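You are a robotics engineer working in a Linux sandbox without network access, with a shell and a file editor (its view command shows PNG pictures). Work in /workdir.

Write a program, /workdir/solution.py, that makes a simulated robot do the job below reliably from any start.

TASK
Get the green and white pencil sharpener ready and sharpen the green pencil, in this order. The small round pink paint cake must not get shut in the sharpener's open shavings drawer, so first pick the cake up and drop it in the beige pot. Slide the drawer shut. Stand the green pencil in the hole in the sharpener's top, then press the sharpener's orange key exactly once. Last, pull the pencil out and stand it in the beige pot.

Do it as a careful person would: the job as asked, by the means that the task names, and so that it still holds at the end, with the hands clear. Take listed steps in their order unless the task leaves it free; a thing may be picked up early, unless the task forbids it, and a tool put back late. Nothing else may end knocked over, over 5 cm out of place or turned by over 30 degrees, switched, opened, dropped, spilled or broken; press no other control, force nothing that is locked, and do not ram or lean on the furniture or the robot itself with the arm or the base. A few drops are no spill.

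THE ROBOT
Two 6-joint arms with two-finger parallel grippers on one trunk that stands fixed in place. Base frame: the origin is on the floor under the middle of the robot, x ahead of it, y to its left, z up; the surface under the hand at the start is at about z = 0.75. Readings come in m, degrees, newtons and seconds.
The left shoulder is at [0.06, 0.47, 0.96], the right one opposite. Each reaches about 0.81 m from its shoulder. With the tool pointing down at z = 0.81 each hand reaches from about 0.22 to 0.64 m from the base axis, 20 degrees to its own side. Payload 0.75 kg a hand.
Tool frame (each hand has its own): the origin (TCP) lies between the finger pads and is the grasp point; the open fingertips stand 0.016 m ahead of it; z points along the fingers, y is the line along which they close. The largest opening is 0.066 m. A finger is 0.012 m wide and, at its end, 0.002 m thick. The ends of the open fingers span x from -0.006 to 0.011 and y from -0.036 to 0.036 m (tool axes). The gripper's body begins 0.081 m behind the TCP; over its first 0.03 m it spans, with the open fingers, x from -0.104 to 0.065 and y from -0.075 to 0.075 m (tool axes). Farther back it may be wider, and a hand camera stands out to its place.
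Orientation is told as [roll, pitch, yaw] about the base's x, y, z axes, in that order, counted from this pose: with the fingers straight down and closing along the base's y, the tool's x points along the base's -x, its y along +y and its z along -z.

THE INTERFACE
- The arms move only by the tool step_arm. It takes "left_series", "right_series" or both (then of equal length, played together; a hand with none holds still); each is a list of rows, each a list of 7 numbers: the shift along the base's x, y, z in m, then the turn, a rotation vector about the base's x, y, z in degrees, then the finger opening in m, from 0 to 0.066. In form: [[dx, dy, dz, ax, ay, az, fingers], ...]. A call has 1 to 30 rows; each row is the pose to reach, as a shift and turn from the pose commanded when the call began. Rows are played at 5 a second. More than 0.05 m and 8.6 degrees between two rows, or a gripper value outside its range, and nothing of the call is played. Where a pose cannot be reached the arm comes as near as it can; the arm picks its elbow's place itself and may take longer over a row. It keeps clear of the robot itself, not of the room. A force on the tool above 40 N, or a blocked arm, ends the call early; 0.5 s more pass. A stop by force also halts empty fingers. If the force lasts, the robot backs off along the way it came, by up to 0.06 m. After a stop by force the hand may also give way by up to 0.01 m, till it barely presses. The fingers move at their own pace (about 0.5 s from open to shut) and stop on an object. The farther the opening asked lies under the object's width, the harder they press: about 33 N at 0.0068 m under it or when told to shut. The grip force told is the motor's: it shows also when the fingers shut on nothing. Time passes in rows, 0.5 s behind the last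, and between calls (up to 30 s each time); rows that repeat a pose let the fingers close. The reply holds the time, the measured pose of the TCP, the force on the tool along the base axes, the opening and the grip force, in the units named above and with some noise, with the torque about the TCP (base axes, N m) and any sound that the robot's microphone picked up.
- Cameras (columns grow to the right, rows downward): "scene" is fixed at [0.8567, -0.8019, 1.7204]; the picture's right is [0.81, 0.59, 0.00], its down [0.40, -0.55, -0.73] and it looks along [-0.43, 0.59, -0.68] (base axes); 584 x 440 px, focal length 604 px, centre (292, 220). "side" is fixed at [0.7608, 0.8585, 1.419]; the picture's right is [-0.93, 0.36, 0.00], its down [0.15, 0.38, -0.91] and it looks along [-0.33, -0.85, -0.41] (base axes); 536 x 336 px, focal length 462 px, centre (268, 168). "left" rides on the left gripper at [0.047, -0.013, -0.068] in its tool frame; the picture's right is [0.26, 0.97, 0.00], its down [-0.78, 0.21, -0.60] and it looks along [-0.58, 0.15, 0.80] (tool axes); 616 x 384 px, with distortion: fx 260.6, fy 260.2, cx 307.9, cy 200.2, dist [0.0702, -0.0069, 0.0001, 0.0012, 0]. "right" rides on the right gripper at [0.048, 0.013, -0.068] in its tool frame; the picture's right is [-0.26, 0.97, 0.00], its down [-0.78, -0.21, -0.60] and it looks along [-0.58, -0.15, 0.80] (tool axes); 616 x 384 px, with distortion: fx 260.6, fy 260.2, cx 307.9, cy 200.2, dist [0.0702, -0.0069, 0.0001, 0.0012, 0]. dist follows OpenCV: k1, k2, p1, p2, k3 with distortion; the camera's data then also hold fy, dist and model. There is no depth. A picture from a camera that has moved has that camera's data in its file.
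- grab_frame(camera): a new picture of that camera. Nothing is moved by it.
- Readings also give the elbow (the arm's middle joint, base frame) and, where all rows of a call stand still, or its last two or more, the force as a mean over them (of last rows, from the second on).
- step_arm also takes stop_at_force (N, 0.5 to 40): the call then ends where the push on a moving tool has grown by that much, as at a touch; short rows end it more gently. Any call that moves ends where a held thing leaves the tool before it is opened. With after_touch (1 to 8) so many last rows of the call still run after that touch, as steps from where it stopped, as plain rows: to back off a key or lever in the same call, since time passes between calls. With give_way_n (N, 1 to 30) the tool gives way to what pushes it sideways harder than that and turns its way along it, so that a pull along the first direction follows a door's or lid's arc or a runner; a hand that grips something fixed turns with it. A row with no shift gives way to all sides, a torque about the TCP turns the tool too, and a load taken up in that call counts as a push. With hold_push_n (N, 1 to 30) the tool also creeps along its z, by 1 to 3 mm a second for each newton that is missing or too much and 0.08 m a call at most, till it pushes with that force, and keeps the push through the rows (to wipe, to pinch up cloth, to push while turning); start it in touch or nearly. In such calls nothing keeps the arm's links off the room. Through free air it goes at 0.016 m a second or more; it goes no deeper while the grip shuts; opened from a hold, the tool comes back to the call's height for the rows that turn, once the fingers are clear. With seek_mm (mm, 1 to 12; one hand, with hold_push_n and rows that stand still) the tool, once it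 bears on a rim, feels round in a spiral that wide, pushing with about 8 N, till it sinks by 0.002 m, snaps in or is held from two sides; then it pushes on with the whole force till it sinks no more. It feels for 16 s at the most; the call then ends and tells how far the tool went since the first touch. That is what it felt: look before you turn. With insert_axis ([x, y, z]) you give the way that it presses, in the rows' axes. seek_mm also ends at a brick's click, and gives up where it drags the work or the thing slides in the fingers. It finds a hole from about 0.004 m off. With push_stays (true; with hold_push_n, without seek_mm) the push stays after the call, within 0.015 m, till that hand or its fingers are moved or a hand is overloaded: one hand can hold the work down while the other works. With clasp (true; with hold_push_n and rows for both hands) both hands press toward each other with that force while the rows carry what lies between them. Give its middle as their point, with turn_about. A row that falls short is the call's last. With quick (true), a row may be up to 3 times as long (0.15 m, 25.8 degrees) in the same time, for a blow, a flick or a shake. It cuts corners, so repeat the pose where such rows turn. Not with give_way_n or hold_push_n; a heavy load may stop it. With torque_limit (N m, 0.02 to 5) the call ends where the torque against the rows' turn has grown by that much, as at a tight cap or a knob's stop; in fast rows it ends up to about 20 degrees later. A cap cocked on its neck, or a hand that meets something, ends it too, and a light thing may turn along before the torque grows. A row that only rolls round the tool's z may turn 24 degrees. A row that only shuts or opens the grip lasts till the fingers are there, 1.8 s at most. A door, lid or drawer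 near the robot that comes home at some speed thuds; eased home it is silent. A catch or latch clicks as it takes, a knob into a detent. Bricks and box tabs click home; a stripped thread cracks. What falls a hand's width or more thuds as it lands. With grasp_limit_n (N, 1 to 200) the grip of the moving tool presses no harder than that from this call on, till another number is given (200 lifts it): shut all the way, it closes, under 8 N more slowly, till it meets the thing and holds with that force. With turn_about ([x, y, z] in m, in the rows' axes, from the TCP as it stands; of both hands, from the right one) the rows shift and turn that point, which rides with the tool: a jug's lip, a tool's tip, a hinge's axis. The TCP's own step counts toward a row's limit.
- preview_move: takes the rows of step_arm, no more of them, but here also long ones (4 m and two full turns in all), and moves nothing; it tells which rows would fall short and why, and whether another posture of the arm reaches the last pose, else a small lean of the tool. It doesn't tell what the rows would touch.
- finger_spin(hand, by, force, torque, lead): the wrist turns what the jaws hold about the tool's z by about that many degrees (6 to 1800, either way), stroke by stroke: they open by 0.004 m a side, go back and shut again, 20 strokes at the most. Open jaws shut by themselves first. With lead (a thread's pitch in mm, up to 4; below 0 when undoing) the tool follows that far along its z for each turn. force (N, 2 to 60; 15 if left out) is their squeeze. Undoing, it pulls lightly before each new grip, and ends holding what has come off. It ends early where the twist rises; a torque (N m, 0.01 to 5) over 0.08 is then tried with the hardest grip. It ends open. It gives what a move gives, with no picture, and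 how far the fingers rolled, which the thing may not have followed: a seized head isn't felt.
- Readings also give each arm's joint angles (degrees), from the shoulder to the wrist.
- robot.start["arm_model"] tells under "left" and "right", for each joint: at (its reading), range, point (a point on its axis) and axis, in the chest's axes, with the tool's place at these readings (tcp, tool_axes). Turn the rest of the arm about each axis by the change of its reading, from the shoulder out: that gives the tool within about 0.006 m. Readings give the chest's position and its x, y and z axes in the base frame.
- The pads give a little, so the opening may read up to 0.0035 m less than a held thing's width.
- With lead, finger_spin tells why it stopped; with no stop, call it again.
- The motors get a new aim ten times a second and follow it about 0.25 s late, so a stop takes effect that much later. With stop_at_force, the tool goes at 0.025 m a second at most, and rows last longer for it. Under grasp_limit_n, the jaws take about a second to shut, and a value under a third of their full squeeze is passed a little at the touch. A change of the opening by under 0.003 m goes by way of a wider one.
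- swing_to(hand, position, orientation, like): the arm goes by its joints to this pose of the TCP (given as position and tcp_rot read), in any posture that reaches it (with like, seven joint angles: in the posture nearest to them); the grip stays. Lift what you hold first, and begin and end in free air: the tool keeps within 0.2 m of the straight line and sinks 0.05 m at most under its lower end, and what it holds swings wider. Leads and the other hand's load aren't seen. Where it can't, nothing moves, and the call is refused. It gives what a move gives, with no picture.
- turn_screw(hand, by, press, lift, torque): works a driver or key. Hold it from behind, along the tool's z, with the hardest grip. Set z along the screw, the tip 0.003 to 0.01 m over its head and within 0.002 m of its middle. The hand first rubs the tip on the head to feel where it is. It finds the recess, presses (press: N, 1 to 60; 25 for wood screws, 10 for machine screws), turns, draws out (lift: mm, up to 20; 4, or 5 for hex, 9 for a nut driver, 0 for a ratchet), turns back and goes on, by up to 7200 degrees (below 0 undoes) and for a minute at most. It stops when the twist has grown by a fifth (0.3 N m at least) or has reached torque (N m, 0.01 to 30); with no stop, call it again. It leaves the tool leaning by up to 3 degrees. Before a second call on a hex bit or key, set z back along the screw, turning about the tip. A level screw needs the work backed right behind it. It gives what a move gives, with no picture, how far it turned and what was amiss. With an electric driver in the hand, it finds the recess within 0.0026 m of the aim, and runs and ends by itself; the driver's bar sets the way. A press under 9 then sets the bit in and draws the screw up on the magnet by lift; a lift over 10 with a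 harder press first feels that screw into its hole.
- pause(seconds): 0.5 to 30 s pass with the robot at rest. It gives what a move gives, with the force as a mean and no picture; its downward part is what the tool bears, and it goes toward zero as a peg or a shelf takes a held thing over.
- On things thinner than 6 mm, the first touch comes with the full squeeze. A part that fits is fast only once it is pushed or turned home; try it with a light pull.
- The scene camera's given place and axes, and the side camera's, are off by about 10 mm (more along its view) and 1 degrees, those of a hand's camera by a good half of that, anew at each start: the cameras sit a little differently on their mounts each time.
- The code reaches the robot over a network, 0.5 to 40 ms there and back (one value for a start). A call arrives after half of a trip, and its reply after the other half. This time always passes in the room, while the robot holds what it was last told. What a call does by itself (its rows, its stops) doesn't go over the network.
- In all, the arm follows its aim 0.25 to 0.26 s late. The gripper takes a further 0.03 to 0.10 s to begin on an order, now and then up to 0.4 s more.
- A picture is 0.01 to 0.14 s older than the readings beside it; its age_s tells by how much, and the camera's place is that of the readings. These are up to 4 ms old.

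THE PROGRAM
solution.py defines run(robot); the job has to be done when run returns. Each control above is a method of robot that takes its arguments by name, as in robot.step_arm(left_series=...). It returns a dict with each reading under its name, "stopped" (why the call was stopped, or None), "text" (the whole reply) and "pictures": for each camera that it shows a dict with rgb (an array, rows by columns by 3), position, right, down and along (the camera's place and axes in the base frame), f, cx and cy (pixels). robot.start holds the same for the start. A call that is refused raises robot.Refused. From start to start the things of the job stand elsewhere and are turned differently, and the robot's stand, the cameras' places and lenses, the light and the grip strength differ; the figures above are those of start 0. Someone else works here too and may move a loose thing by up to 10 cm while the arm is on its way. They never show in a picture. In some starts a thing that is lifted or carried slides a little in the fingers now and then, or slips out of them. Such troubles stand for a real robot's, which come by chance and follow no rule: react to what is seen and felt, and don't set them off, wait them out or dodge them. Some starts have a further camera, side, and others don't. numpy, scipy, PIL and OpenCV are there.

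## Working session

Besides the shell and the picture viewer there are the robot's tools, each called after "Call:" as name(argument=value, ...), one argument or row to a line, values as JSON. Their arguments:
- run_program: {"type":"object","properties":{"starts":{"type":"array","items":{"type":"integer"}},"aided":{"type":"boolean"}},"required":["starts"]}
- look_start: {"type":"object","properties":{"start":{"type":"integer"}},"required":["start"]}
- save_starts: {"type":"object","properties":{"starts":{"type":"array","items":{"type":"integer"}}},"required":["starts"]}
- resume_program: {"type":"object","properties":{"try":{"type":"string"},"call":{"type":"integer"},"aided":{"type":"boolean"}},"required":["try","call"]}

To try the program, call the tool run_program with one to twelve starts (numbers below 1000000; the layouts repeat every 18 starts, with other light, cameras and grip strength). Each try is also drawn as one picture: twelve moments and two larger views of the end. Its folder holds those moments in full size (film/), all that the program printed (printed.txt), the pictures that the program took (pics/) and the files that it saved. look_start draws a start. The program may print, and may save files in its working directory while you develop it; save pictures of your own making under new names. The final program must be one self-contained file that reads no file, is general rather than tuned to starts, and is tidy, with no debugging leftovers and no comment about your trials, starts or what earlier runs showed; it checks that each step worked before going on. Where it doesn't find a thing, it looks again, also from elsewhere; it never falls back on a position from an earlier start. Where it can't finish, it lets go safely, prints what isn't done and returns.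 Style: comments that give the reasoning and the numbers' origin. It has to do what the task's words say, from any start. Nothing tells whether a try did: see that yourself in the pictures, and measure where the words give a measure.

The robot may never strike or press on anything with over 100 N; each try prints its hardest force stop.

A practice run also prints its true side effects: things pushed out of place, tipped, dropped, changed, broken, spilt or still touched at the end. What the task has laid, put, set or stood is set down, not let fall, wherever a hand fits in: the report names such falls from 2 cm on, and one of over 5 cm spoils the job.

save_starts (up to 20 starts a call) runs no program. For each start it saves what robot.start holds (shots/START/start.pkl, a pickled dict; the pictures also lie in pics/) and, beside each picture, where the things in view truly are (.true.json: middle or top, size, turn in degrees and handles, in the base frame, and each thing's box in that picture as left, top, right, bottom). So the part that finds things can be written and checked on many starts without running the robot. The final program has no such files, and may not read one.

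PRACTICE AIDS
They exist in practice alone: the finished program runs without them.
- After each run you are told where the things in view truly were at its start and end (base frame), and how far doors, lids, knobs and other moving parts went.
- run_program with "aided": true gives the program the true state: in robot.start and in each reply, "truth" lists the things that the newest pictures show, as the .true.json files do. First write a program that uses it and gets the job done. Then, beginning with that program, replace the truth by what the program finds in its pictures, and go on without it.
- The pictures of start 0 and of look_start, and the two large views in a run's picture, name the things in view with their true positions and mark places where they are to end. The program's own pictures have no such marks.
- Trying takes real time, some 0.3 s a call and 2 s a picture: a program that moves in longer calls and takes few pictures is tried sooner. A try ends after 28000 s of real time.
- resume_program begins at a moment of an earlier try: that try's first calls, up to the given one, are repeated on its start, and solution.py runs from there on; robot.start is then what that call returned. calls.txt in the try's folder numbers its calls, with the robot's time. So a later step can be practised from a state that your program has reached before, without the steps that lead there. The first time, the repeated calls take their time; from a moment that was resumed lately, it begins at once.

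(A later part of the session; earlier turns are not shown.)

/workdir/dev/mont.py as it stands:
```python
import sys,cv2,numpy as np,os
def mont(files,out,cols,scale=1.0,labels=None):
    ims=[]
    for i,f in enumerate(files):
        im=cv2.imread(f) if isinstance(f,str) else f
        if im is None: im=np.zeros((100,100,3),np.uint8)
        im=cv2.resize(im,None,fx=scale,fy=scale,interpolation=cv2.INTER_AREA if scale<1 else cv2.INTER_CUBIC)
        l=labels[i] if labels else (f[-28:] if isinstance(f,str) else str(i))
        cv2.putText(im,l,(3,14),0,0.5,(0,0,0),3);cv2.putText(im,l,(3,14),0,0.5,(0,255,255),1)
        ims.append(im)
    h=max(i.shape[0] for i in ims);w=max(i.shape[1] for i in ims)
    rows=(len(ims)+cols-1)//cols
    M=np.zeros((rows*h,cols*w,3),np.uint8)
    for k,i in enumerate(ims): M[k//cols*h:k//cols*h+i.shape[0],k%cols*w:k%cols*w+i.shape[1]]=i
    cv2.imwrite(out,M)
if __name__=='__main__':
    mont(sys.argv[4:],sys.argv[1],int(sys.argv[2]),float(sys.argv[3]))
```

View /workdir/dev/m1.png

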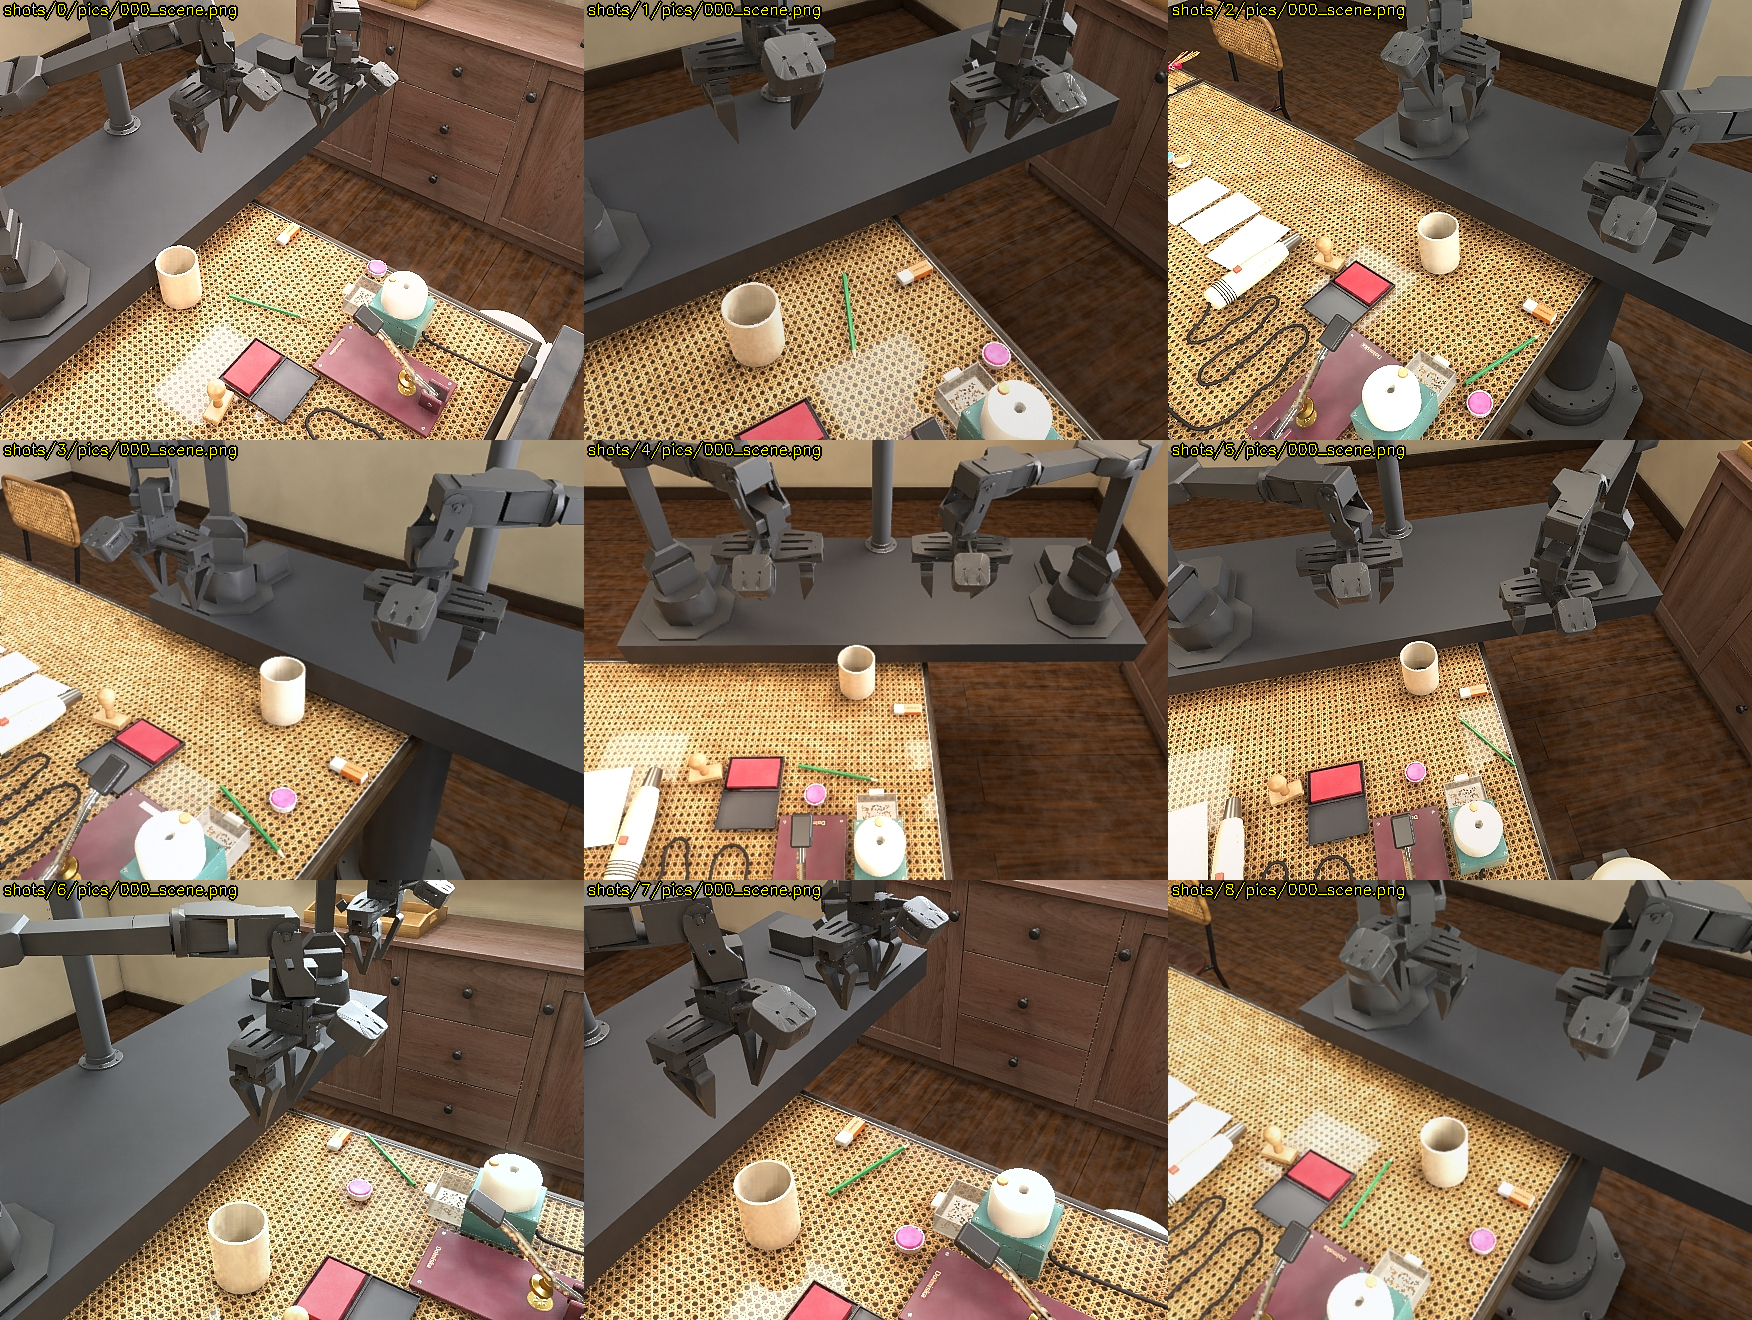

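View /workdir/dev/m2.png

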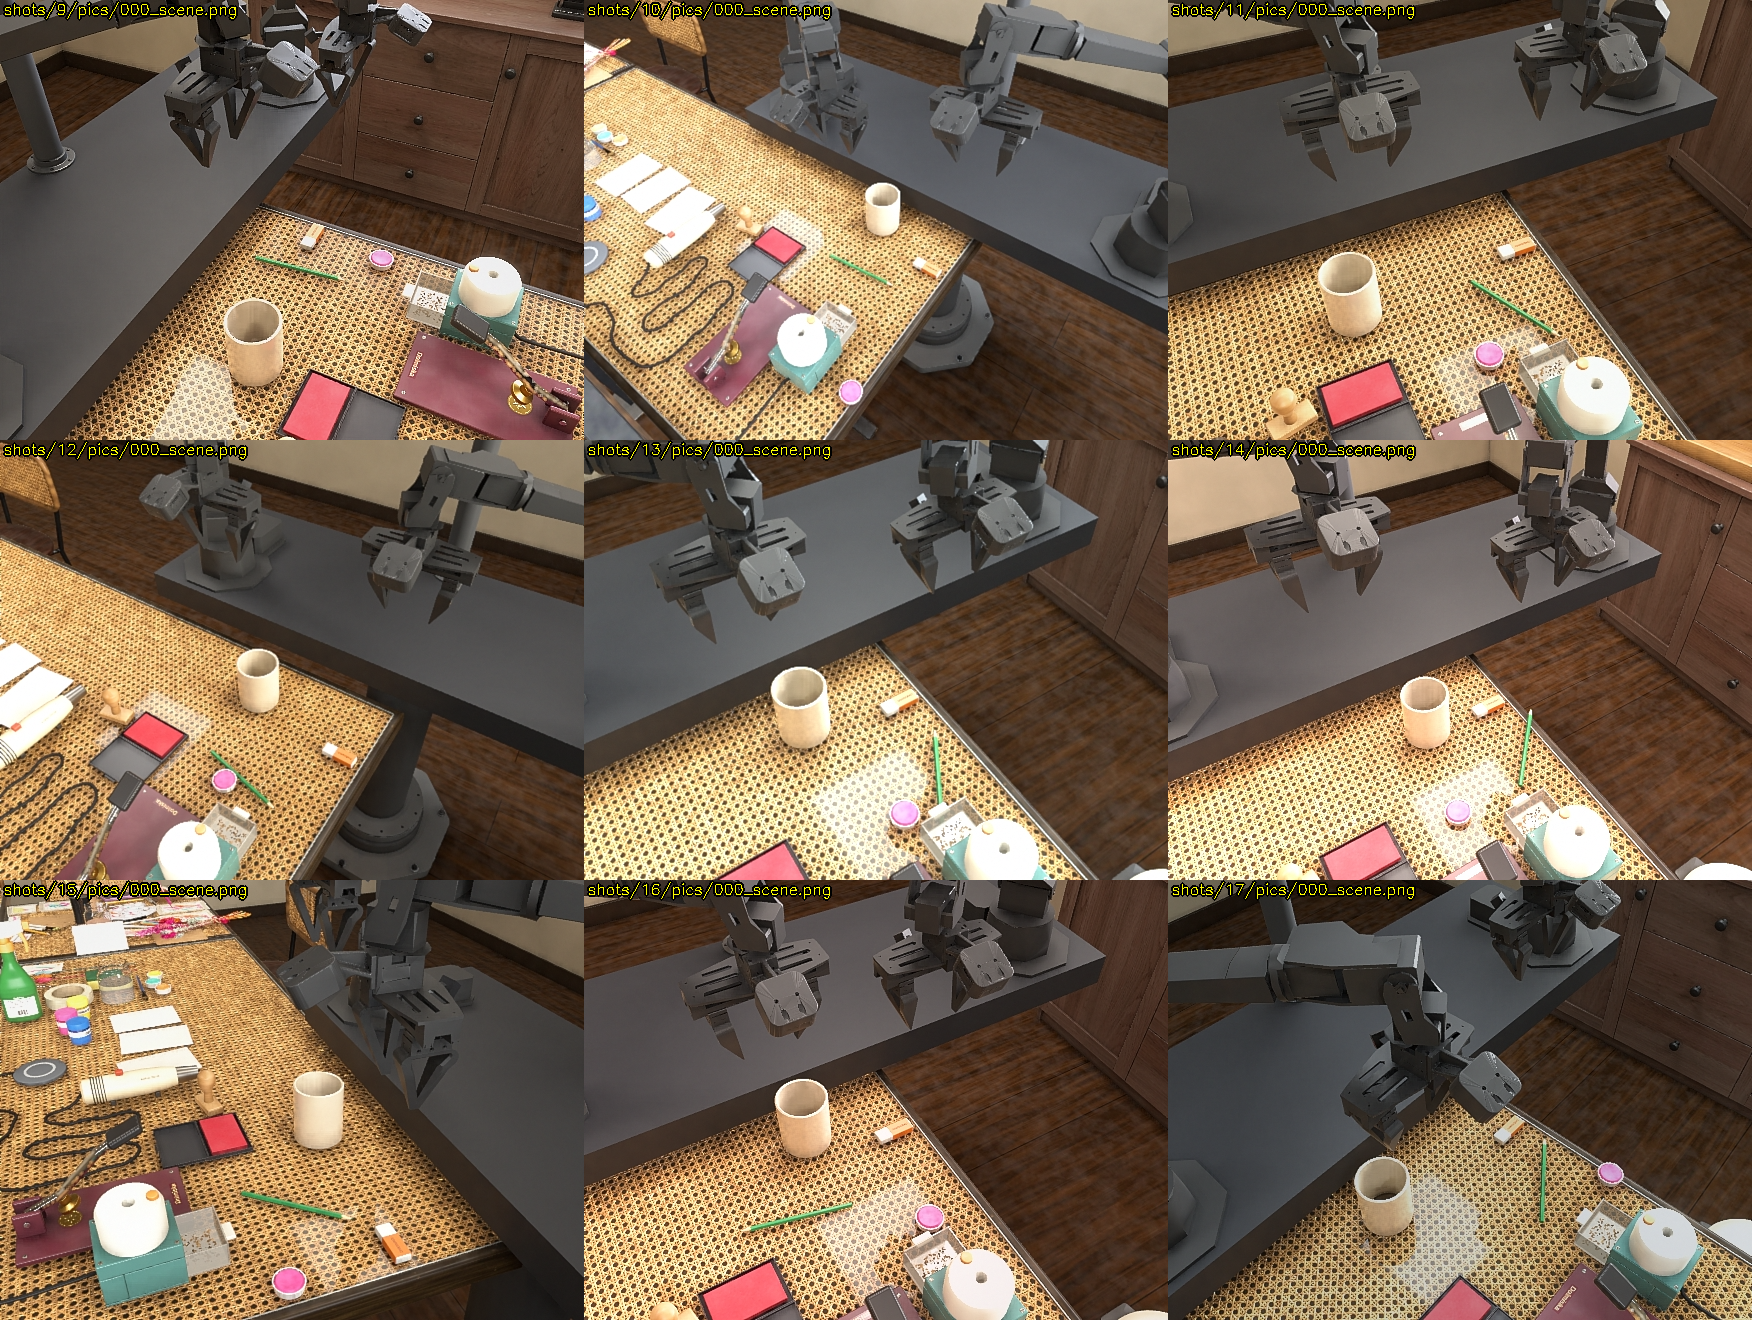

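```bash
cd /workdir; cat > dev/summ.py <<'E'
import json,glob,pickle,sys,numpy as np
def things(s):
    th={}
    for f in glob.glob(f'shots/{s}/pics/*.true.json'):
        for t in json.load(open(f))['things']: th[t['name']]=t
    return th
if __name__=='__main__':
  for s in map(int,sys.argv[1:]):
    d=pickle.load(open(f'shots/{s}/start.pkl','rb'))
    th=things(s)
    g=lambda n:th[n]['centre'][:2] if n in th else None
    print(s,len(d['pictures']),'L',np.round(d['left_position'],2),'R',np.round(d['right_position'],2),'shp',g('electric pencil sharpener'),th['electric pencil sharpener']['yaw'],'pot',g('brush pot'),'cake',g('rose paint cake'),'pen',g('coloured pencil'),th['coloured pencil']['yaw'],th['shavings drawer']['now'])
E
python3 dev/summ.py $(seq 0 17)
cat > dev/crop.py <<'E'
import cv2,json,sys
sys.path.insert(0,'dev')
from mont import mont
ims=[];lab=[]
for s,c in [(15,'scene'),(7,'scene'),(9,'scene'),(11,'scene'),(3,'right'),(7,'right'),(6,'right'),(5,'left')]:
    im=cv2.imread(f'shots/{s}/pics/000_{c}.png')
    t={t['name']:t for t in json.load(open(f'shots/{s}/pics/000_{c}.true.json'))['things']}
    if 'electric pencil sharpener' not in t: continue
    b=t['electric pencil sharpener']['box']
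    cx,cy=(b[0]+b[2])//2,(b[1]+b[3])//2
    im=cv2.copyMakeBorder(im,100,100,100,100,0)
    ims.append(im[cy+10:cy+190,cx+10:cx+190]);lab.append(f'{s} {c}')
mont(ims,'dev/m1.png',4,2.5,lab)
E
python3 dev/crop.py; python3 dev/mont.py dev/m2.png 3 1 shots/{3,6,7}/pics/000_right.png shots/{5,6,7}/pics/000_left.png
```

```text
0 4 L [0.34 0.1  1.03] R [ 0.29 -0.2   1.14] shp [0.614, -0.07] -89.0 pot [0.226, -0.261] cake [0.511, 0.027] pen [0.388, -0.186] 16.0 0.054
1 4 L [0.35 0.08 1.03] R [ 0.28 -0.21  1.13] shp [0.614, -0.07] -89.0 pot [0.294, -0.282] cake [0.498, 0.012] pen [0.319, -0.138] -24.0 0.054
2 4 L [0.33 0.13 1.04] R [ 0.3  -0.19  1.12] shp [0.614, -0.07] -89.0 pot [0.306, -0.232] cake [0.514, 0.015] pen [0.417, 0.001] 161.0 0.054
3 4 L [0.34 0.1  1.04] R [ 0.39 -0.25  1.04] shp [0.614, -0.07] -89.0 pot [0.242, -0.177] cake [0.415, -0.048] pen [0.472, -0.063] 74.0 0.054
4 4 L [0.27 0.1  1.07] R [ 0.31 -0.17  1.1 ] shp [0.614, -0.02] -89.0 pot [0.232, -0.063] cake [0.495, -0.14] pen [0.449, -0.097] 78.0 0.054
5 4 L [0.37 0.2  1.04] R [ 0.27 -0.1   1.08] shp [0.614, 0.03] -89.0 pot [0.245, -0.01] cake [0.462, -0.058] pen [0.419, 0.095] -146.0 0.054
6 4 L [0.31 0.17 1.09] R [ 0.37 -0.2   1.04] shp [0.614, 0.03] -89.0 pot [0.321, -0.244] cake [0.394, -0.01] pen [0.398, 0.099] 145.0 0.054
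7 4 L [0.34 0.11 1.04] R [ 0.32 -0.15  1.04] shp [0.614, 0.03] -89.0 pot [0.31, -0.118] cake [0.49, -0.04] pen [0.372, 0.052] 71.0 0.054
8 4 L [0.28 0.09 1.1 ] R [ 0.31 -0.17  1.1 ] shp [0.614, -0.07] -89.0 pot [0.317, -0.134] cake [0.407, -0.004] pen [0.423, -0.223] -175.0 0.054
9 4 L [0.32 0.15 1.04] R [ 0.27 -0.11  1.07] shp [0.614, 0.03] -89.0 pot [0.336, -0.183] cake [0.434, 0.096] pen [0.316, 0.018] 6.0 0.054
10 4 L [0.31 0.17 1.11] R [ 0.34 -0.1   1.04] shp [0.614, 0.03] -89.0 pot [0.248, -0.059] cake [0.615, 0.133] pen [0.39, -0.015] 95.0 0.054
11 4 L [0.32 0.15 1.04] R [ 0.32 -0.14  1.04] shp [0.614, 0.03] -89.0 pot [0.316, -0.183] cake [0.467, -0.033] pen [0.408, 0.041] 26.0 0.054Traceback (most recent call last):
  File "/workdir/dev/summ.py", line 12, in <module>
    print(s,len(d['pictures']),'L',np.round(d['left_position'],2),'R',np.round(d['right_position'],2),'shp',g('electric pencil sharpener'),th['electric pencil sharpener']['yaw'],'pot',g('brush pot'),'cake',g('rose paint cake'),'pen',g('coloured pencil'),th['coloured pencil']['yaw'],th['shavings drawer']['now'])
                                                                                                                                           ~~^^^^^^^^^^^^^^^^^^^^^^^^^^^^^
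KeyError: 'electric pencil sharpener'
Traceback (most recent call last):
  File "/workdir/dev/crop.py", line 9, in <module>
    b=t['electric pencil sharpener']['box']
      ~~~~~~~~~~~~~~~~~~~~~~~~~~~~~~^^^^^^^
KeyError: 'box'
```

View /workdir/dev/m1.png

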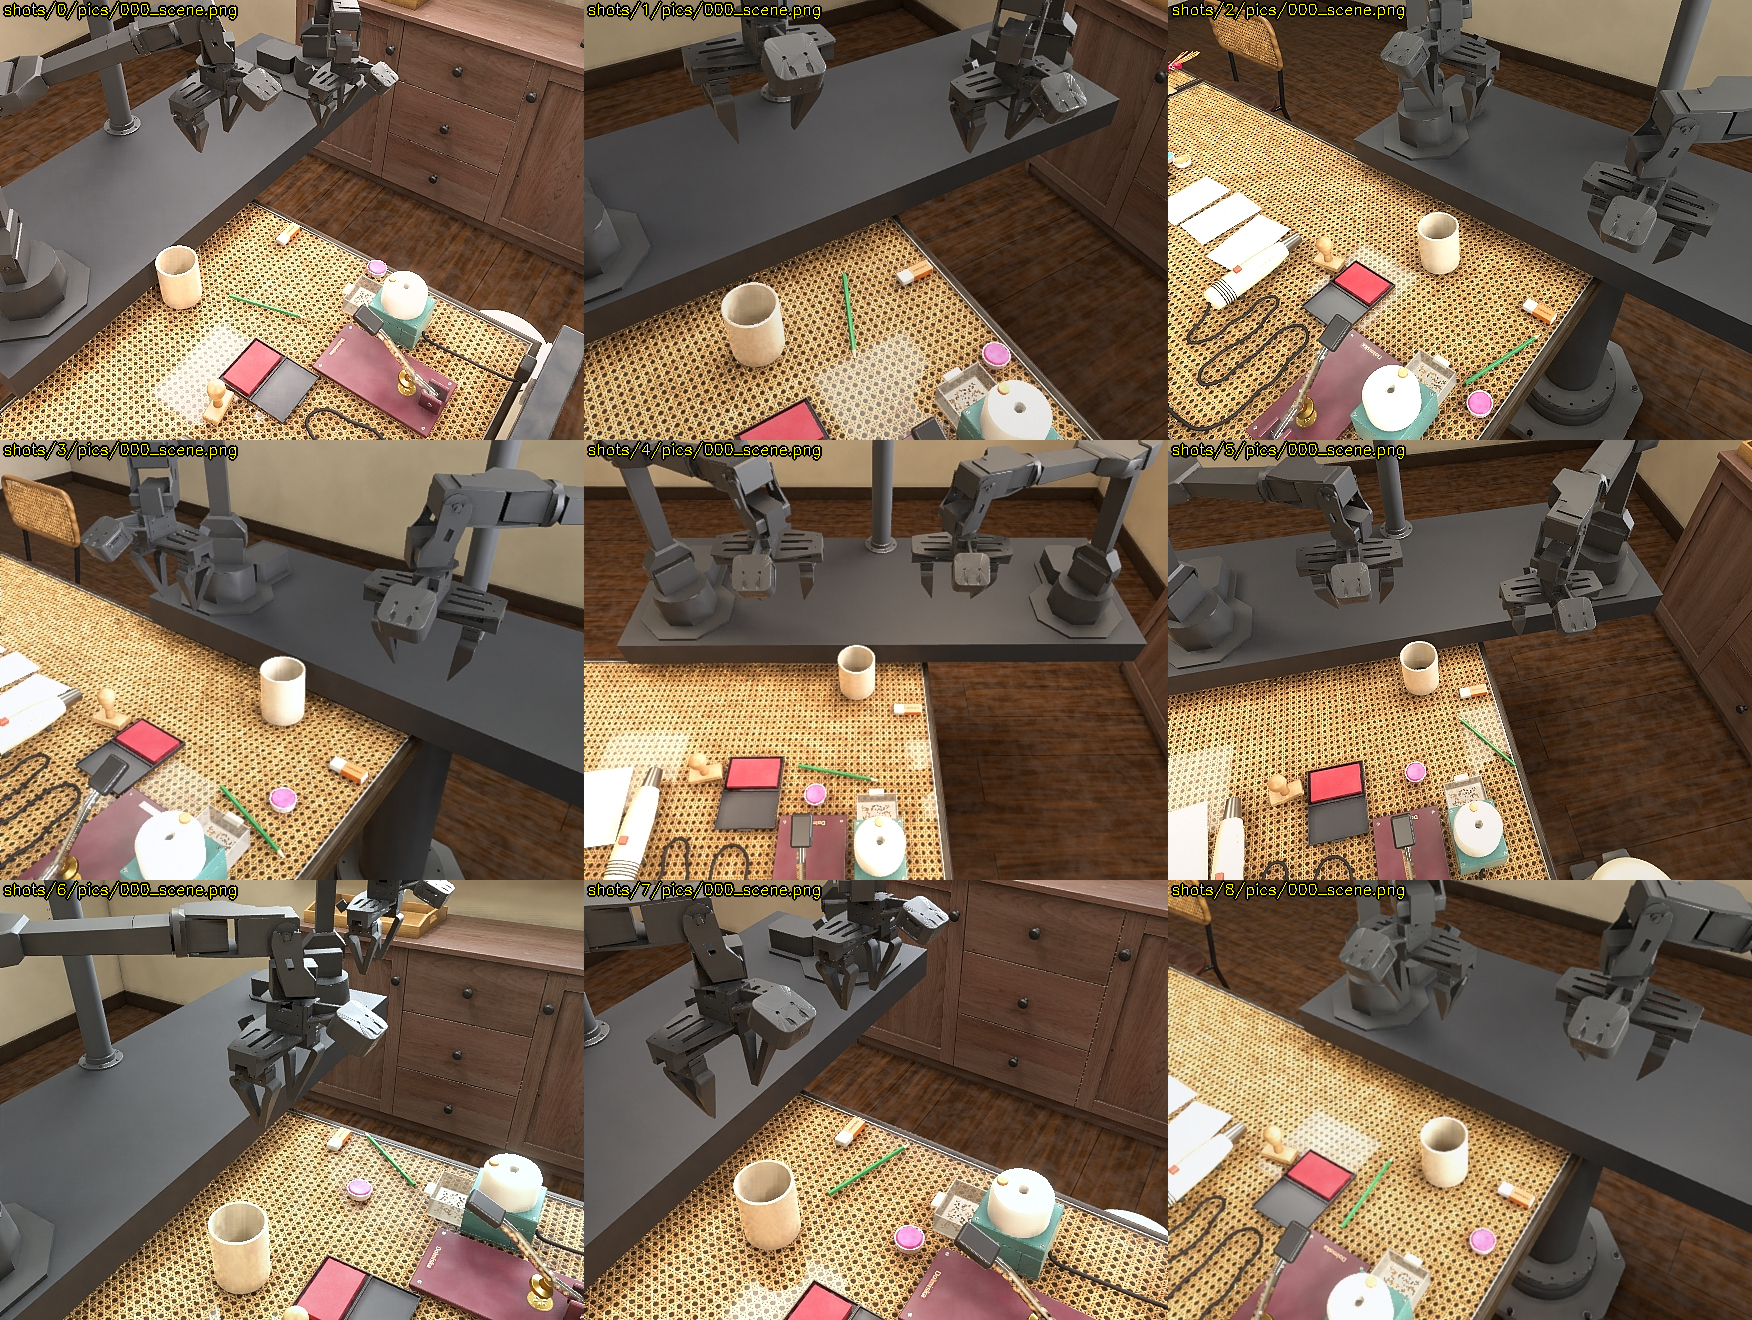

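View /workdir/dev/m2.png

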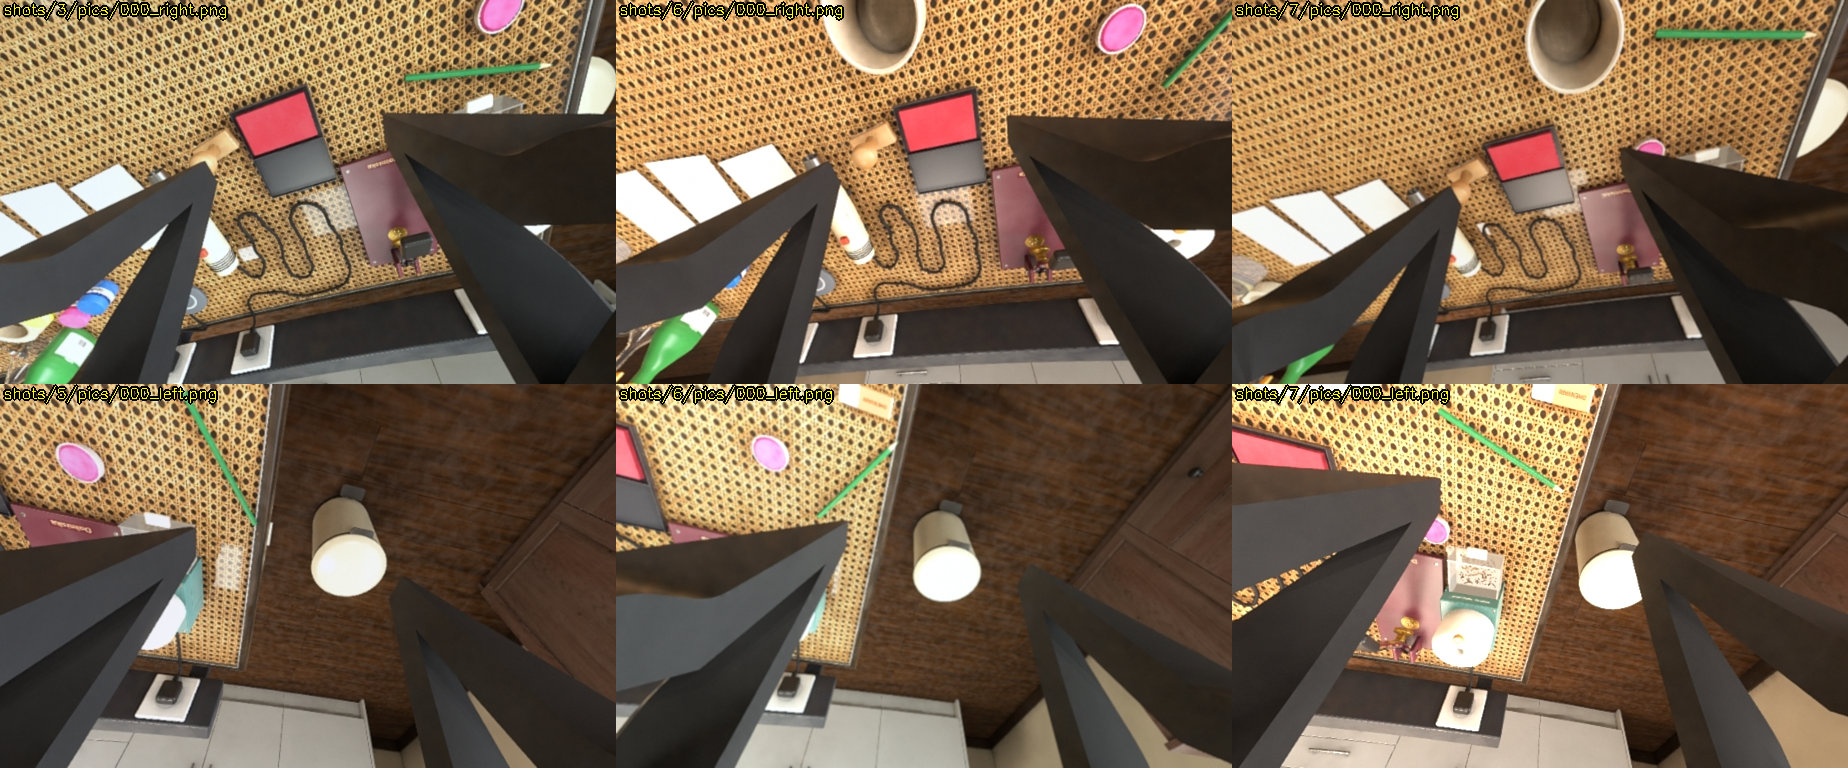

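```bash
cd /workdir; cat > dev/summ.py <<'E'
import json,glob,pickle,sys,numpy as np
def things(s):
    th={}
    for f in glob.glob(f'shots/{s}/pics/*.true.json'):
        for t in json.load(open(f))['things']: th[t['name']]=t
    return th
if __name__=='__main__':
  for s in map(int,sys.argv[1:]):
    d=pickle.load(open(f'shots/{s}/start.pkl','rb'))
    th=things(s)
    g=lambda n:th[n]['centre'][:2] if n in th else None
    print(s,len(d['pictures']),'shp',g('electric pencil sharpener') or g('sharpener key'),'pot',g('brush pot'),'cake',g('rose paint cake'),'pen',g('coloured pencil'),th['coloured pencil']['yaw'],th['shavings drawer']['now'])
E
python3 dev/summ.py $(seq 12 17)
cat > dev/cams.py <<'E'
import pickle,numpy as np
from scipy.spatial.transform import Rotation as Ro
np.set_printoptions(precision=4,suppress=True,linewidth=200)
B=np.diag([-1.,1,-1])
for s in range(18):
    d=pickle.load(open(f'shots/{s}/start.pkl','rb'))
    o=[]
    for h in('right',):
        R=Ro.from_euler('xyz',d[h+'_tcp_rot'],degrees=True).as_matrix()@B
        p=d['pictures'][h]
        print(s,h,R.T@(p['position']-d[h+'_position']),R.T@p['along'],R.T@p['right'],p['f'],p['cx'],p['cy'],p['dist'][:2],p['rgb'].shape,'| scene',d['pictures']['scene']['position'],d['pictures']['scene']['f'])
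E
python3 dev/cams.py
sed -i "s/if 'electric pencil sharpener' not in t: continue/if 'box' not in t.get('electric pencil sharpener',{}): continue/" dev/crop.py; python3 dev/crop.py
```

```text
12 4 shp [0.636, -0.071] pot [0.311, -0.205] cake [0.506, -0.142] pen [0.486, -0.12] 78.0 0.054
13 4 shp [0.613, -0.02] pot [0.259, -0.101] cake [0.47, -0.056] pen [0.441, 0.023] 147.0 0.0541
14 4 shp [0.614, -0.02] pot [0.289, -0.072] cake [0.458, -0.109] pen [0.405, 0.06] 137.0 0.054
15 4 shp [0.614, -0.02] pot [0.3, -0.213] cake [0.449, 0.067] pen [0.392, -0.062] 140.0 0.054
16 4 shp [0.614, -0.02] pot [0.241, -0.08] cake [0.467, 0.012] pen [0.369, -0.157] -103.0 0.054
17 4 shp [0.614, -0.02] pot [0.259, -0.208] cake [0.485, 0.086] pen [0.403, 0.011] 124.0 0.054
0 right [ 0.0479  0.0126 -0.0676] [-0.5761 -0.152   0.8032] [-0.2557  0.9668 -0.0004] 260.6 307.9 200.2 [ 0.0702 -0.0069] (384, 616, 3) | scene [ 0.8567 -0.8019  1.7204] 604.4
1 right [ 0.047   0.0129 -0.0675] [-0.5771 -0.1533  0.8022] [-0.2556  0.9668  0.0008] 260.6 307.9 200.2 [ 0.0702 -0.0069] (384, 616, 3) | scene [ 0.8142 -0.4057  1.5147] 589.2
2 right [ 0.0472  0.0121 -0.0673] [-0.5789 -0.1536  0.8009] [-0.2558  0.9668  0.0004] 260.6 307.9 200.2 [ 0.0702 -0.0069] (384, 616, 3) | scene [0.8176 0.212  1.5128] 485.3
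3 right [ 0.0473  0.0129 -0.0676] [-0.5776 -0.1514  0.8022] [-0.2549  0.967  -0.0011] 260.6 307.9 200.2 [ 0.0702 -0.0069] (384, 616, 3) | scene [0.8669 0.2816 1.3991] 533.0
4 right [ 0.048   0.0123 -0.0675] [-0.5787 -0.1546  0.8007] [-0.2581  0.9661  0.0001] 260.6 307.9 200.2 [ 0.0702 -0.0069] (384, 616, 3) | scene [ 0.8315 -0.0424  1.5564] 422.4
5 right [ 0.0472  0.0127 -0.0678] [-0.5765 -0.1526  0.8027] [-0.2541  0.9672  0.0013] 260.6 307.9 200.2 [ 0.0702 -0.0069] (384, 616, 3) | scene [ 0.7935 -0.0432  1.5881] 430.8
6 right [ 0.0477  0.0129 -0.0674] [-0.5779 -0.1515  0.8019] [-0.2562  0.9666 -0.002 ] 260.6 307.9 200.2 [ 0.0702 -0.0069] (384, 616, 3) | scene [ 0.6652 -0.66    1.3941] 554.8
7 right [ 0.0474  0.0125 -0.0675] [-0.5769 -0.1521  0.8025] [-0.2554  0.9668 -0.0005] 260.6 307.9 200.2 [ 0.0702 -0.0069] (384, 616, 3) | scene [ 0.7238 -0.4897  1.446 ] 604.4
8 right [ 0.0474  0.0129 -0.0673] [-0.5763 -0.1525  0.8029] [-0.2552  0.9668  0.0004] 260.6 307.9 200.2 [ 0.0702 -0.0069] (384, 616, 3) | scene [0.7716 0.1919 1.5314] 522.5
9 right [ 0.0472  0.0128 -0.0673] [-0.5765 -0.1532  0.8025] [-0.2569  0.9664 -0.0001] 260.6 307.9 200.2 [ 0.0702 -0.0069] (384, 616, 3) | scene [ 0.5914 -0.5883  1.4446] 551.6
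10 right [ 0.0481  0.0126 -0.0676] [-0.5757 -0.1517  0.8034] [-0.2549  0.967  -0.    ] 260.6 307.9 200.2 [ 0.0702 -0.0069] (384, 616, 3) | scene [0.806  0.3456 1.5536] 425.2
11 right [ 0.0472  0.0122 -0.0674] [-0.5766 -0.1513  0.8028] [-0.2568  0.9665 -0.0022] 260.6 307.9 200.2 [ 0.0702 -0.0069] (384, 616, 3) | scene [ 0.8807 -0.2478  1.4989] 604.4
12 right [ 0.0477  0.0122 -0.0677] [-0.5768 -0.1532  0.8024] [-0.2551  0.9669  0.0013] 260.6 307.9 200.2 [ 0.0702 -0.0069] (384, 616, 3) | scene [0.8491 0.2035 1.5016] 494.1
13 right [ 0.0473  0.0129 -0.0679] [-0.5777 -0.1533  0.8017] [-0.2561  0.9666  0.0004] 260.6 307.9 200.2 [ 0.0702 -0.0069] (384, 616, 3) | scene [ 0.8083 -0.3034  1.5153] 604.4
14 right [ 0.0482  0.0122 -0.0674] [-0.577  -0.1521  0.8024] [-0.2558  0.9668 -0.0009] 260.6 307.9 200.2 [ 0.0702 -0.0069] (384, 616, 3) | scene [ 0.8199 -0.3072  1.4921] 511.3
15 right [ 0.0472  0.0121 -0.0677] [-0.578  -0.1518  0.8018] [-0.256   0.9666 -0.0015] 260.6 307.9 200.2 [ 0.0702 -0.0069] (384, 616, 3) | scene [0.5995 0.5486 1.342 ] 604.4
16 right [ 0.0473  0.013  -0.0674] [-0.578  -0.1538  0.8014] [-0.2559  0.9667  0.001 ] 260.6 307.9 200.2 [ 0.0702 -0.0069] (384, 616, 3) | scene [ 0.8344 -0.2861  1.5182] 604.4
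17 right [ 0.0482  0.0125 -0.0678] [-0.5773 -0.1521  0.8023] [-0.2556  0.9668 -0.0006] 260.6 307.9 200.2 [ 0.0702 -0.0069] (384, 616, 3) | scene [ 0.669  -0.4853  1.5557] 572.2
```

View /workdir/dev/m1.png

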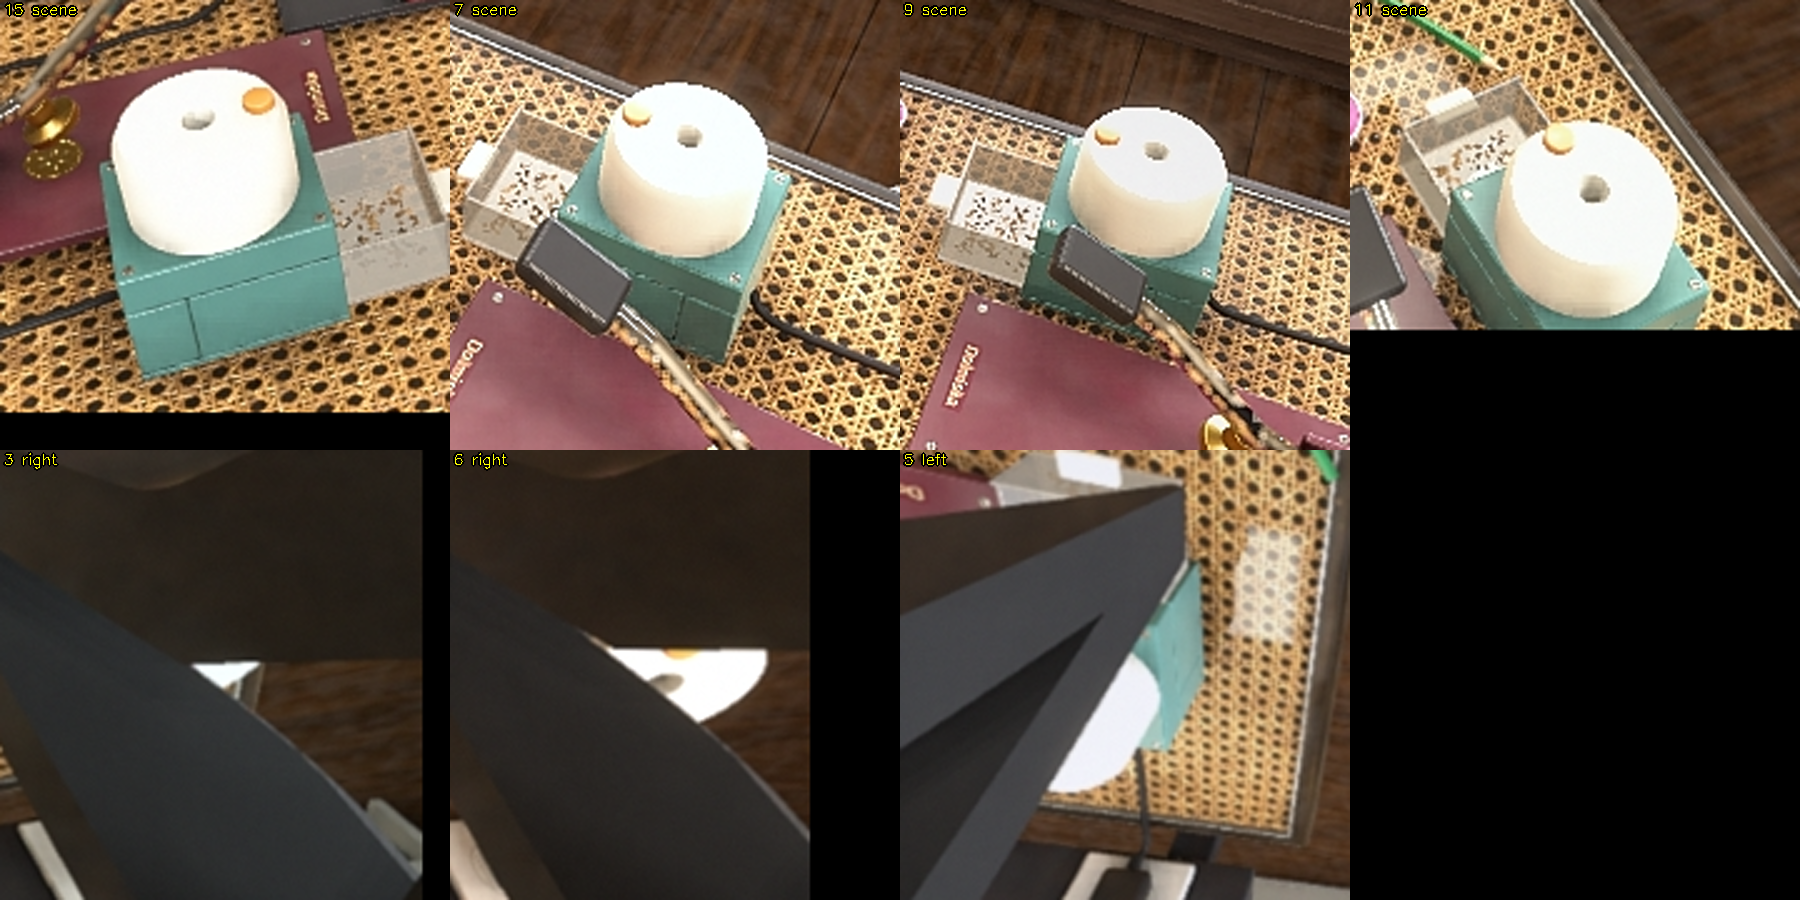

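```bash
cd /workdir; cat > dev/base0.py <<'E'
import pickle, time
import numpy as np, cv2
from scipy.spatial.transform import Rotation as Ro
np.set_printoptions(precision=4,suppress=True,linewidth=200)
DOWN=np.diag([-1.,1,-1])
def Rz(a):
    a=np.radians(a);c,s=np.cos(a),np.sin(a);return np.array([[c,-s,0],[s,c,0],[0,0,1.]])
def Ry(a):
    a=np.radians(a);c,s=np.cos(a),np.sin(a);return np.array([[c,0,s],[0,1,0],[-s,0,c]])
def Rx(a):
    a=np.radians(a);c,s=np.cos(a),np.sin(a);return np.array([[1,0,0],[0,c,-s],[0,s,c]])
def rv(R): return Ro.from_matrix(R).as_rotvec(degrees=True)
def rm(v): return Ro.from_rotvec(v,degrees=True).as_matrix()
def ori(yaw,tilt,spin=0): return Rz(yaw)@Ry(180-tilt)@Rz(spin)
class X:
    def __init__(s,robot):
        s.r=robot;s.last=robot.start;s.log=[]
        s.cmd={h:list(s.pose(h)) for h in('left','right')}
        s.g={h:0.066 for h in('left','right')}
    def pose(s,h):
        return np.array(s.last[h+'_position']),Ro.from_euler('xyz',s.last[h+'_tcp_rot'],degrees=True).as_matrix()@DOWN
    def go(s,h,p=None,R=None,g=None,step=0.03,hold=1,quiet=False,**kw):
        p0,R0=s.cmd[h]
        p=p0 if p is None else np.array(p,float);R=R0 if R is None else R
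        if g is not None:s.g[h]=g
        d=p-p0;w=rv(R@R0.T)
        n=int(max(1,np.ceil(np.linalg.norm(d)/step),np.ceil(np.linalg.norm(w)/7)))
        rows=[[*(d*k/n),*(w*k/n),s.g[h]] for k in range(1,n+1)]
        rows+=[rows[-1]]*min(hold,30-n)
        t=time.time()
        s.last=s.r.step_arm(**{h+'_series':[[float(v) for v in r] for r in rows]},**kw)
        s.cmd[h]=[p,R]
        pm,Rm=s.pose(h)
        if not quiet:print(h,'t',s.last['time'],'cmd',p,'err mm',np.round((pm-p)*1e3,1),'deg',np.round(rv(Rm@R.T),1),'F',s.last[h+'_force'],'w',s.last[h+'_grip_width'],s.last['stopped'],'q',s.last[h+'_joint angles'],list(s.last.get('pictures',{})))
        return s.last
    def snap(s,cam,tag=''):
        r=s.r.grab_frame(camera=cam)
        s.log.append(dict(tag=tag,cam=cam,pic=dict(r['pictures'][cam]),read={k:v for k,v in s.last.items() if k not in('pictures','text')},truth=r.get('truth')))
        return r
    def save(s): pickle.dump(s.log,open('log.pkl','wb'))
E
cat dev/base0.py - > solution.py <<'E'
def run(robot):
    x=X(robot)
    print([a for a in dir(robot) if a[0]!='_'])
    r=x.go('right',[0.36,-0.16,0.98],ori(0,0))
    print(r['text']);print(r.keys())
    r=x.snap('right');print(r.keys());print(r['text'])
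    for g in (0.045,0.025,0.008,0.0,0.066):
        x.go('right',g=g,hold=3);x.snap('right','g')
    for p,R in [([0.40,-0.14,0.90],ori(0,0)),([0.40,-0.14,0.83],ori(0,0)),([0.40,-0.14,0.90],ori(60,0)),([0.40,-0.14,0.90],ori(120,0)),([0.40,-0.14,0.92],ori(40,0)),([0.40,-0.14,0.92],ori(-60,0)),([0.40,-0.14,0.95],ori(40,-20)),([0.5,-0.12,0.95],ori(40,20)),([0.50,-0.12,0.98],ori(40,0))]:
        x.go('right',p,R);x.snap('right')
    x.snap('scene')
    r=robot.preview_move(right_series=[[0.3,0.1,0,0,0,0,0.066]]);print(r)
    r=robot.pause(seconds=0.5);print(r['text'])
    x.save()
E
```

```text
(no output)
```

Call:
run_program(
  starts=[0],
  aided=true,
)

```text
start 0: the program ran to its end; ended at 34 s after 33 calls; force stops 0; side effects: none; picture: runs/002_start0/film.png
truly, at the start (base frame, m): rose paint cake middle [0.511, 0.027, 0.756], turned -112.0 degrees; brush pot middle [0.226, -0.261, 0.8], turned -38.0 degrees; shavings drawer middle [0.54, -0.072, 0.772], slid to 0.054 (shut 0.0, open 0.055); coloured pencil middle [0.388, -0.186, 0.753], turned 16.0 degrees; sharpener hole top [0.614, -0.07, 0.823], turned -89.0 degrees; sharpener key middle [0.586, -0.071, 0.867], slid to -0.0 (shut 0.0, open 0.003); eraser middle [0.3, 0.0, 0.756], turned -90.0 degrees; electric pencil sharpener middle [0.614, -0.07, 0.808], turned -89.0 degrees; ink pad middle [0.449, -0.315, 0.756], turned -90.0 degrees; rubber stamp middle [0.45, -0.41, 0.789], turned -78.0 degrees
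truly, at the end (base frame, m): rose paint cake middle [0.511, 0.027, 0.756], turned -112.0 degrees; brush pot middle [0.226, -0.261, 0.8], turned -38.0 degrees; shavings drawer middle [0.54, -0.072, 0.772], slid to 0.054 (shut 0.0, open 0.055); coloured pencil middle [0.388, -0.186, 0.753], turned 16.0 degrees; sharpener hole top [0.614, -0.07, 0.823], turned -89.0 degrees; sharpener key middle [0.586, -0.071, 0.867], slid to -0.0 (shut 0.0, open 0.003); electric pencil sharpener middle [0.614, -0.07, 0.808], turned -89.0 degrees; embosser lever middle [0.649, -0.19, 0.846], turned to -24.0 degrees (shut -24.0, open 1.0); card embosser middle [0.65, -0.19, 0.775], turned -90.0 degrees; ink pad lid middle [0.521, -0.315, 0.753], turned to 180.0 degrees (shut 0.0, open 180.0); eraser middle [0.3, 0.0, 0.756], turned -90.0 degrees; ink pad middle [0.449, -0.315, 0.756], turned -90.0 degrees; electric pencil sharpener cord middle [0.761, -0.072, 0.764]; rubber stamp middle [0.45, -0.41, 0.789], turned -78.0 degrees; electric pencil sharpener plug middle [0.86, -0.07, 0.814], turned -90.0 degrees; craft dryer cord middle [0.708, -0.402, 0.754]
truly, parts that move: shavings drawer slides from 0 (shut) to 55 (open) mm: 54 at the start, 54 to 54 on the way, 54 at the end; sharpener key slides from 0 (shut) to 3 (open) mm: -0 at the start, -0 to -0 on the way, -0 at the end; ink pad lid turns from 0 (shut) to 180 (open) degrees: 180 at the start, 180 to 180 on the way, 180 at the end; embosser lever turns from -24 (shut) to 1 (open) degrees: -24 at the start, -24 to -24 on the way, -24 at the end; dryer switch slides from 0 (shut) to 10 (open) mm: 0 at the start, 0 to 0 on the way, 0 at the end
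003]}, {'name': 'electric pencil sharpener', 'centre': [0.614, -0.07, 0.808], 'size': [0.084, 0.1, 0.116], 'yaw': -89.0, 'tilt': 0, 'foot_top_z': [0.75, 0.866]}, {'name': 'embosser lever', 'centre': [0.649, -0.19, 0.846], 'handles': [[0.605, -0.19, 0.89]], 'moves': 'turns', 'axis': [0.0, -1.0, 0.0], 'pivot': [0.745, -0.19, 0.786], 'now': -24.0, 'shut_open': [-24.0, 1.0]}, {'name': 'card embosser', 'centre': [0.65, -0.19, 0.775], 'size': [0.124, 0.23, 0.05], 'yaw': -90.0, 'tilt': 0, 'foot_top_z': [0.75, 0.8]}, {'name': 'ink pad lid', 'centre': [0.521, -0.315, 0.753], 'handles': [[0.559, -0.315, 0.755]], 'moves': 'turns', 'axis': [0.0, 1.0, 0.0], 'pivot': [0.485, -0.315, 0.759], 'now': 180.0, 'shut_open': [0.0, 180.0]}, {'name': 'eraser', 'centre': [0.3, 0.0, 0.756], 'size': [0.062, 0.022, 0.012], 'yaw': -90.0, 'tilt': 0, 'foot_top_z': [0.75, 0.762]}, {'name': 'ink pad', 'centre': [0.449, -0.315, 0.756], 'size': [0.11, 0.072, 0.012], 'yaw': -90.0, 'tilt': 0, 'foot_top_z': [0.75, 0.761]}, {'name': 'electric pencil sharpener cord', 'centre': [0.761, -0.072, 0.764], 'corners': [[0.849, -0.07, 0.784], [0.851, -0.068, 0.777], [0.664, -0.069, 0.77], [0.668, -0.074, 0.766]], 'top_z': 0.784}, {'name': 'rubber stamp', 'centre': [0.45, -0.41, 0.789], 'size': [0.062, 0.032, 0.078], 'yaw': -78.0, 'tilt': 0, 'foot_top_z': [0.75, 0.828], 'handles': [[0.45, -0.41, 0.811]]}, {'name': 'electric pencil sharpener plug', 'centre': [0.86, -0.07, 0.814], 'size': [0.036, 0.04, 0.043], 'yaw': -90.0, 'tilt': 90, 'foot_top_z': [0.794, 0.834]}, {'name': 'craft dryer cord', 'centre': [0.708, -0.402, 0.754], 'corners': [[0.802, -0.311, 0.753], [0.598, -0.306, 0.753], [0.576, -0.44, 0.753], [0.851, -0.54, 0.77]], 'top_z': 0.784}], 'pictures': {}}
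time: 34.0
left_position: [0.3405, 0.0955, 1.0346]
left_tcp_rot: [0.4, 0.5, -0.1]
left_force: [2.1, -1.4, 0.3]
left_mean force: [0.52, -0.61, 0.26]
left_moment: [0.01, 0.03, 0.01]
left_grip_width: 0.0659
left_grasp_force: 0.1
left_joint angles: [53.1, 22.8, 0.0, 63.2, 0.2, 94.7, 53.0]
left_elbow: [0.1609, 0.3329, 1.2148]
right_position: [0.4989, -0.1225, 0.9781]
right_tcp_rot: [0.7, 0.3, 39.9]
right_force: [-15.0, -12.0, -3.9]
right_mean force: [-15.16, -12.41, -4.14]
right_moment: [0.04, -0.18, 0.02]
right_grip_width: 0.066
right_grasp_force: 0.0
right_joint angles: [38.1, 50.9, 0.0, 24.6, 0.7, 104.8, -1.6]
right_elbow: [0.2712, -0.3045, 1.1039]
chest position: [0.0, 0.0002, 0.96]
chest axes: [[1.0, 0.0, 0.0], [0.0, 1.0, 0.0], [0.0, 0.0, 1.0]]
```

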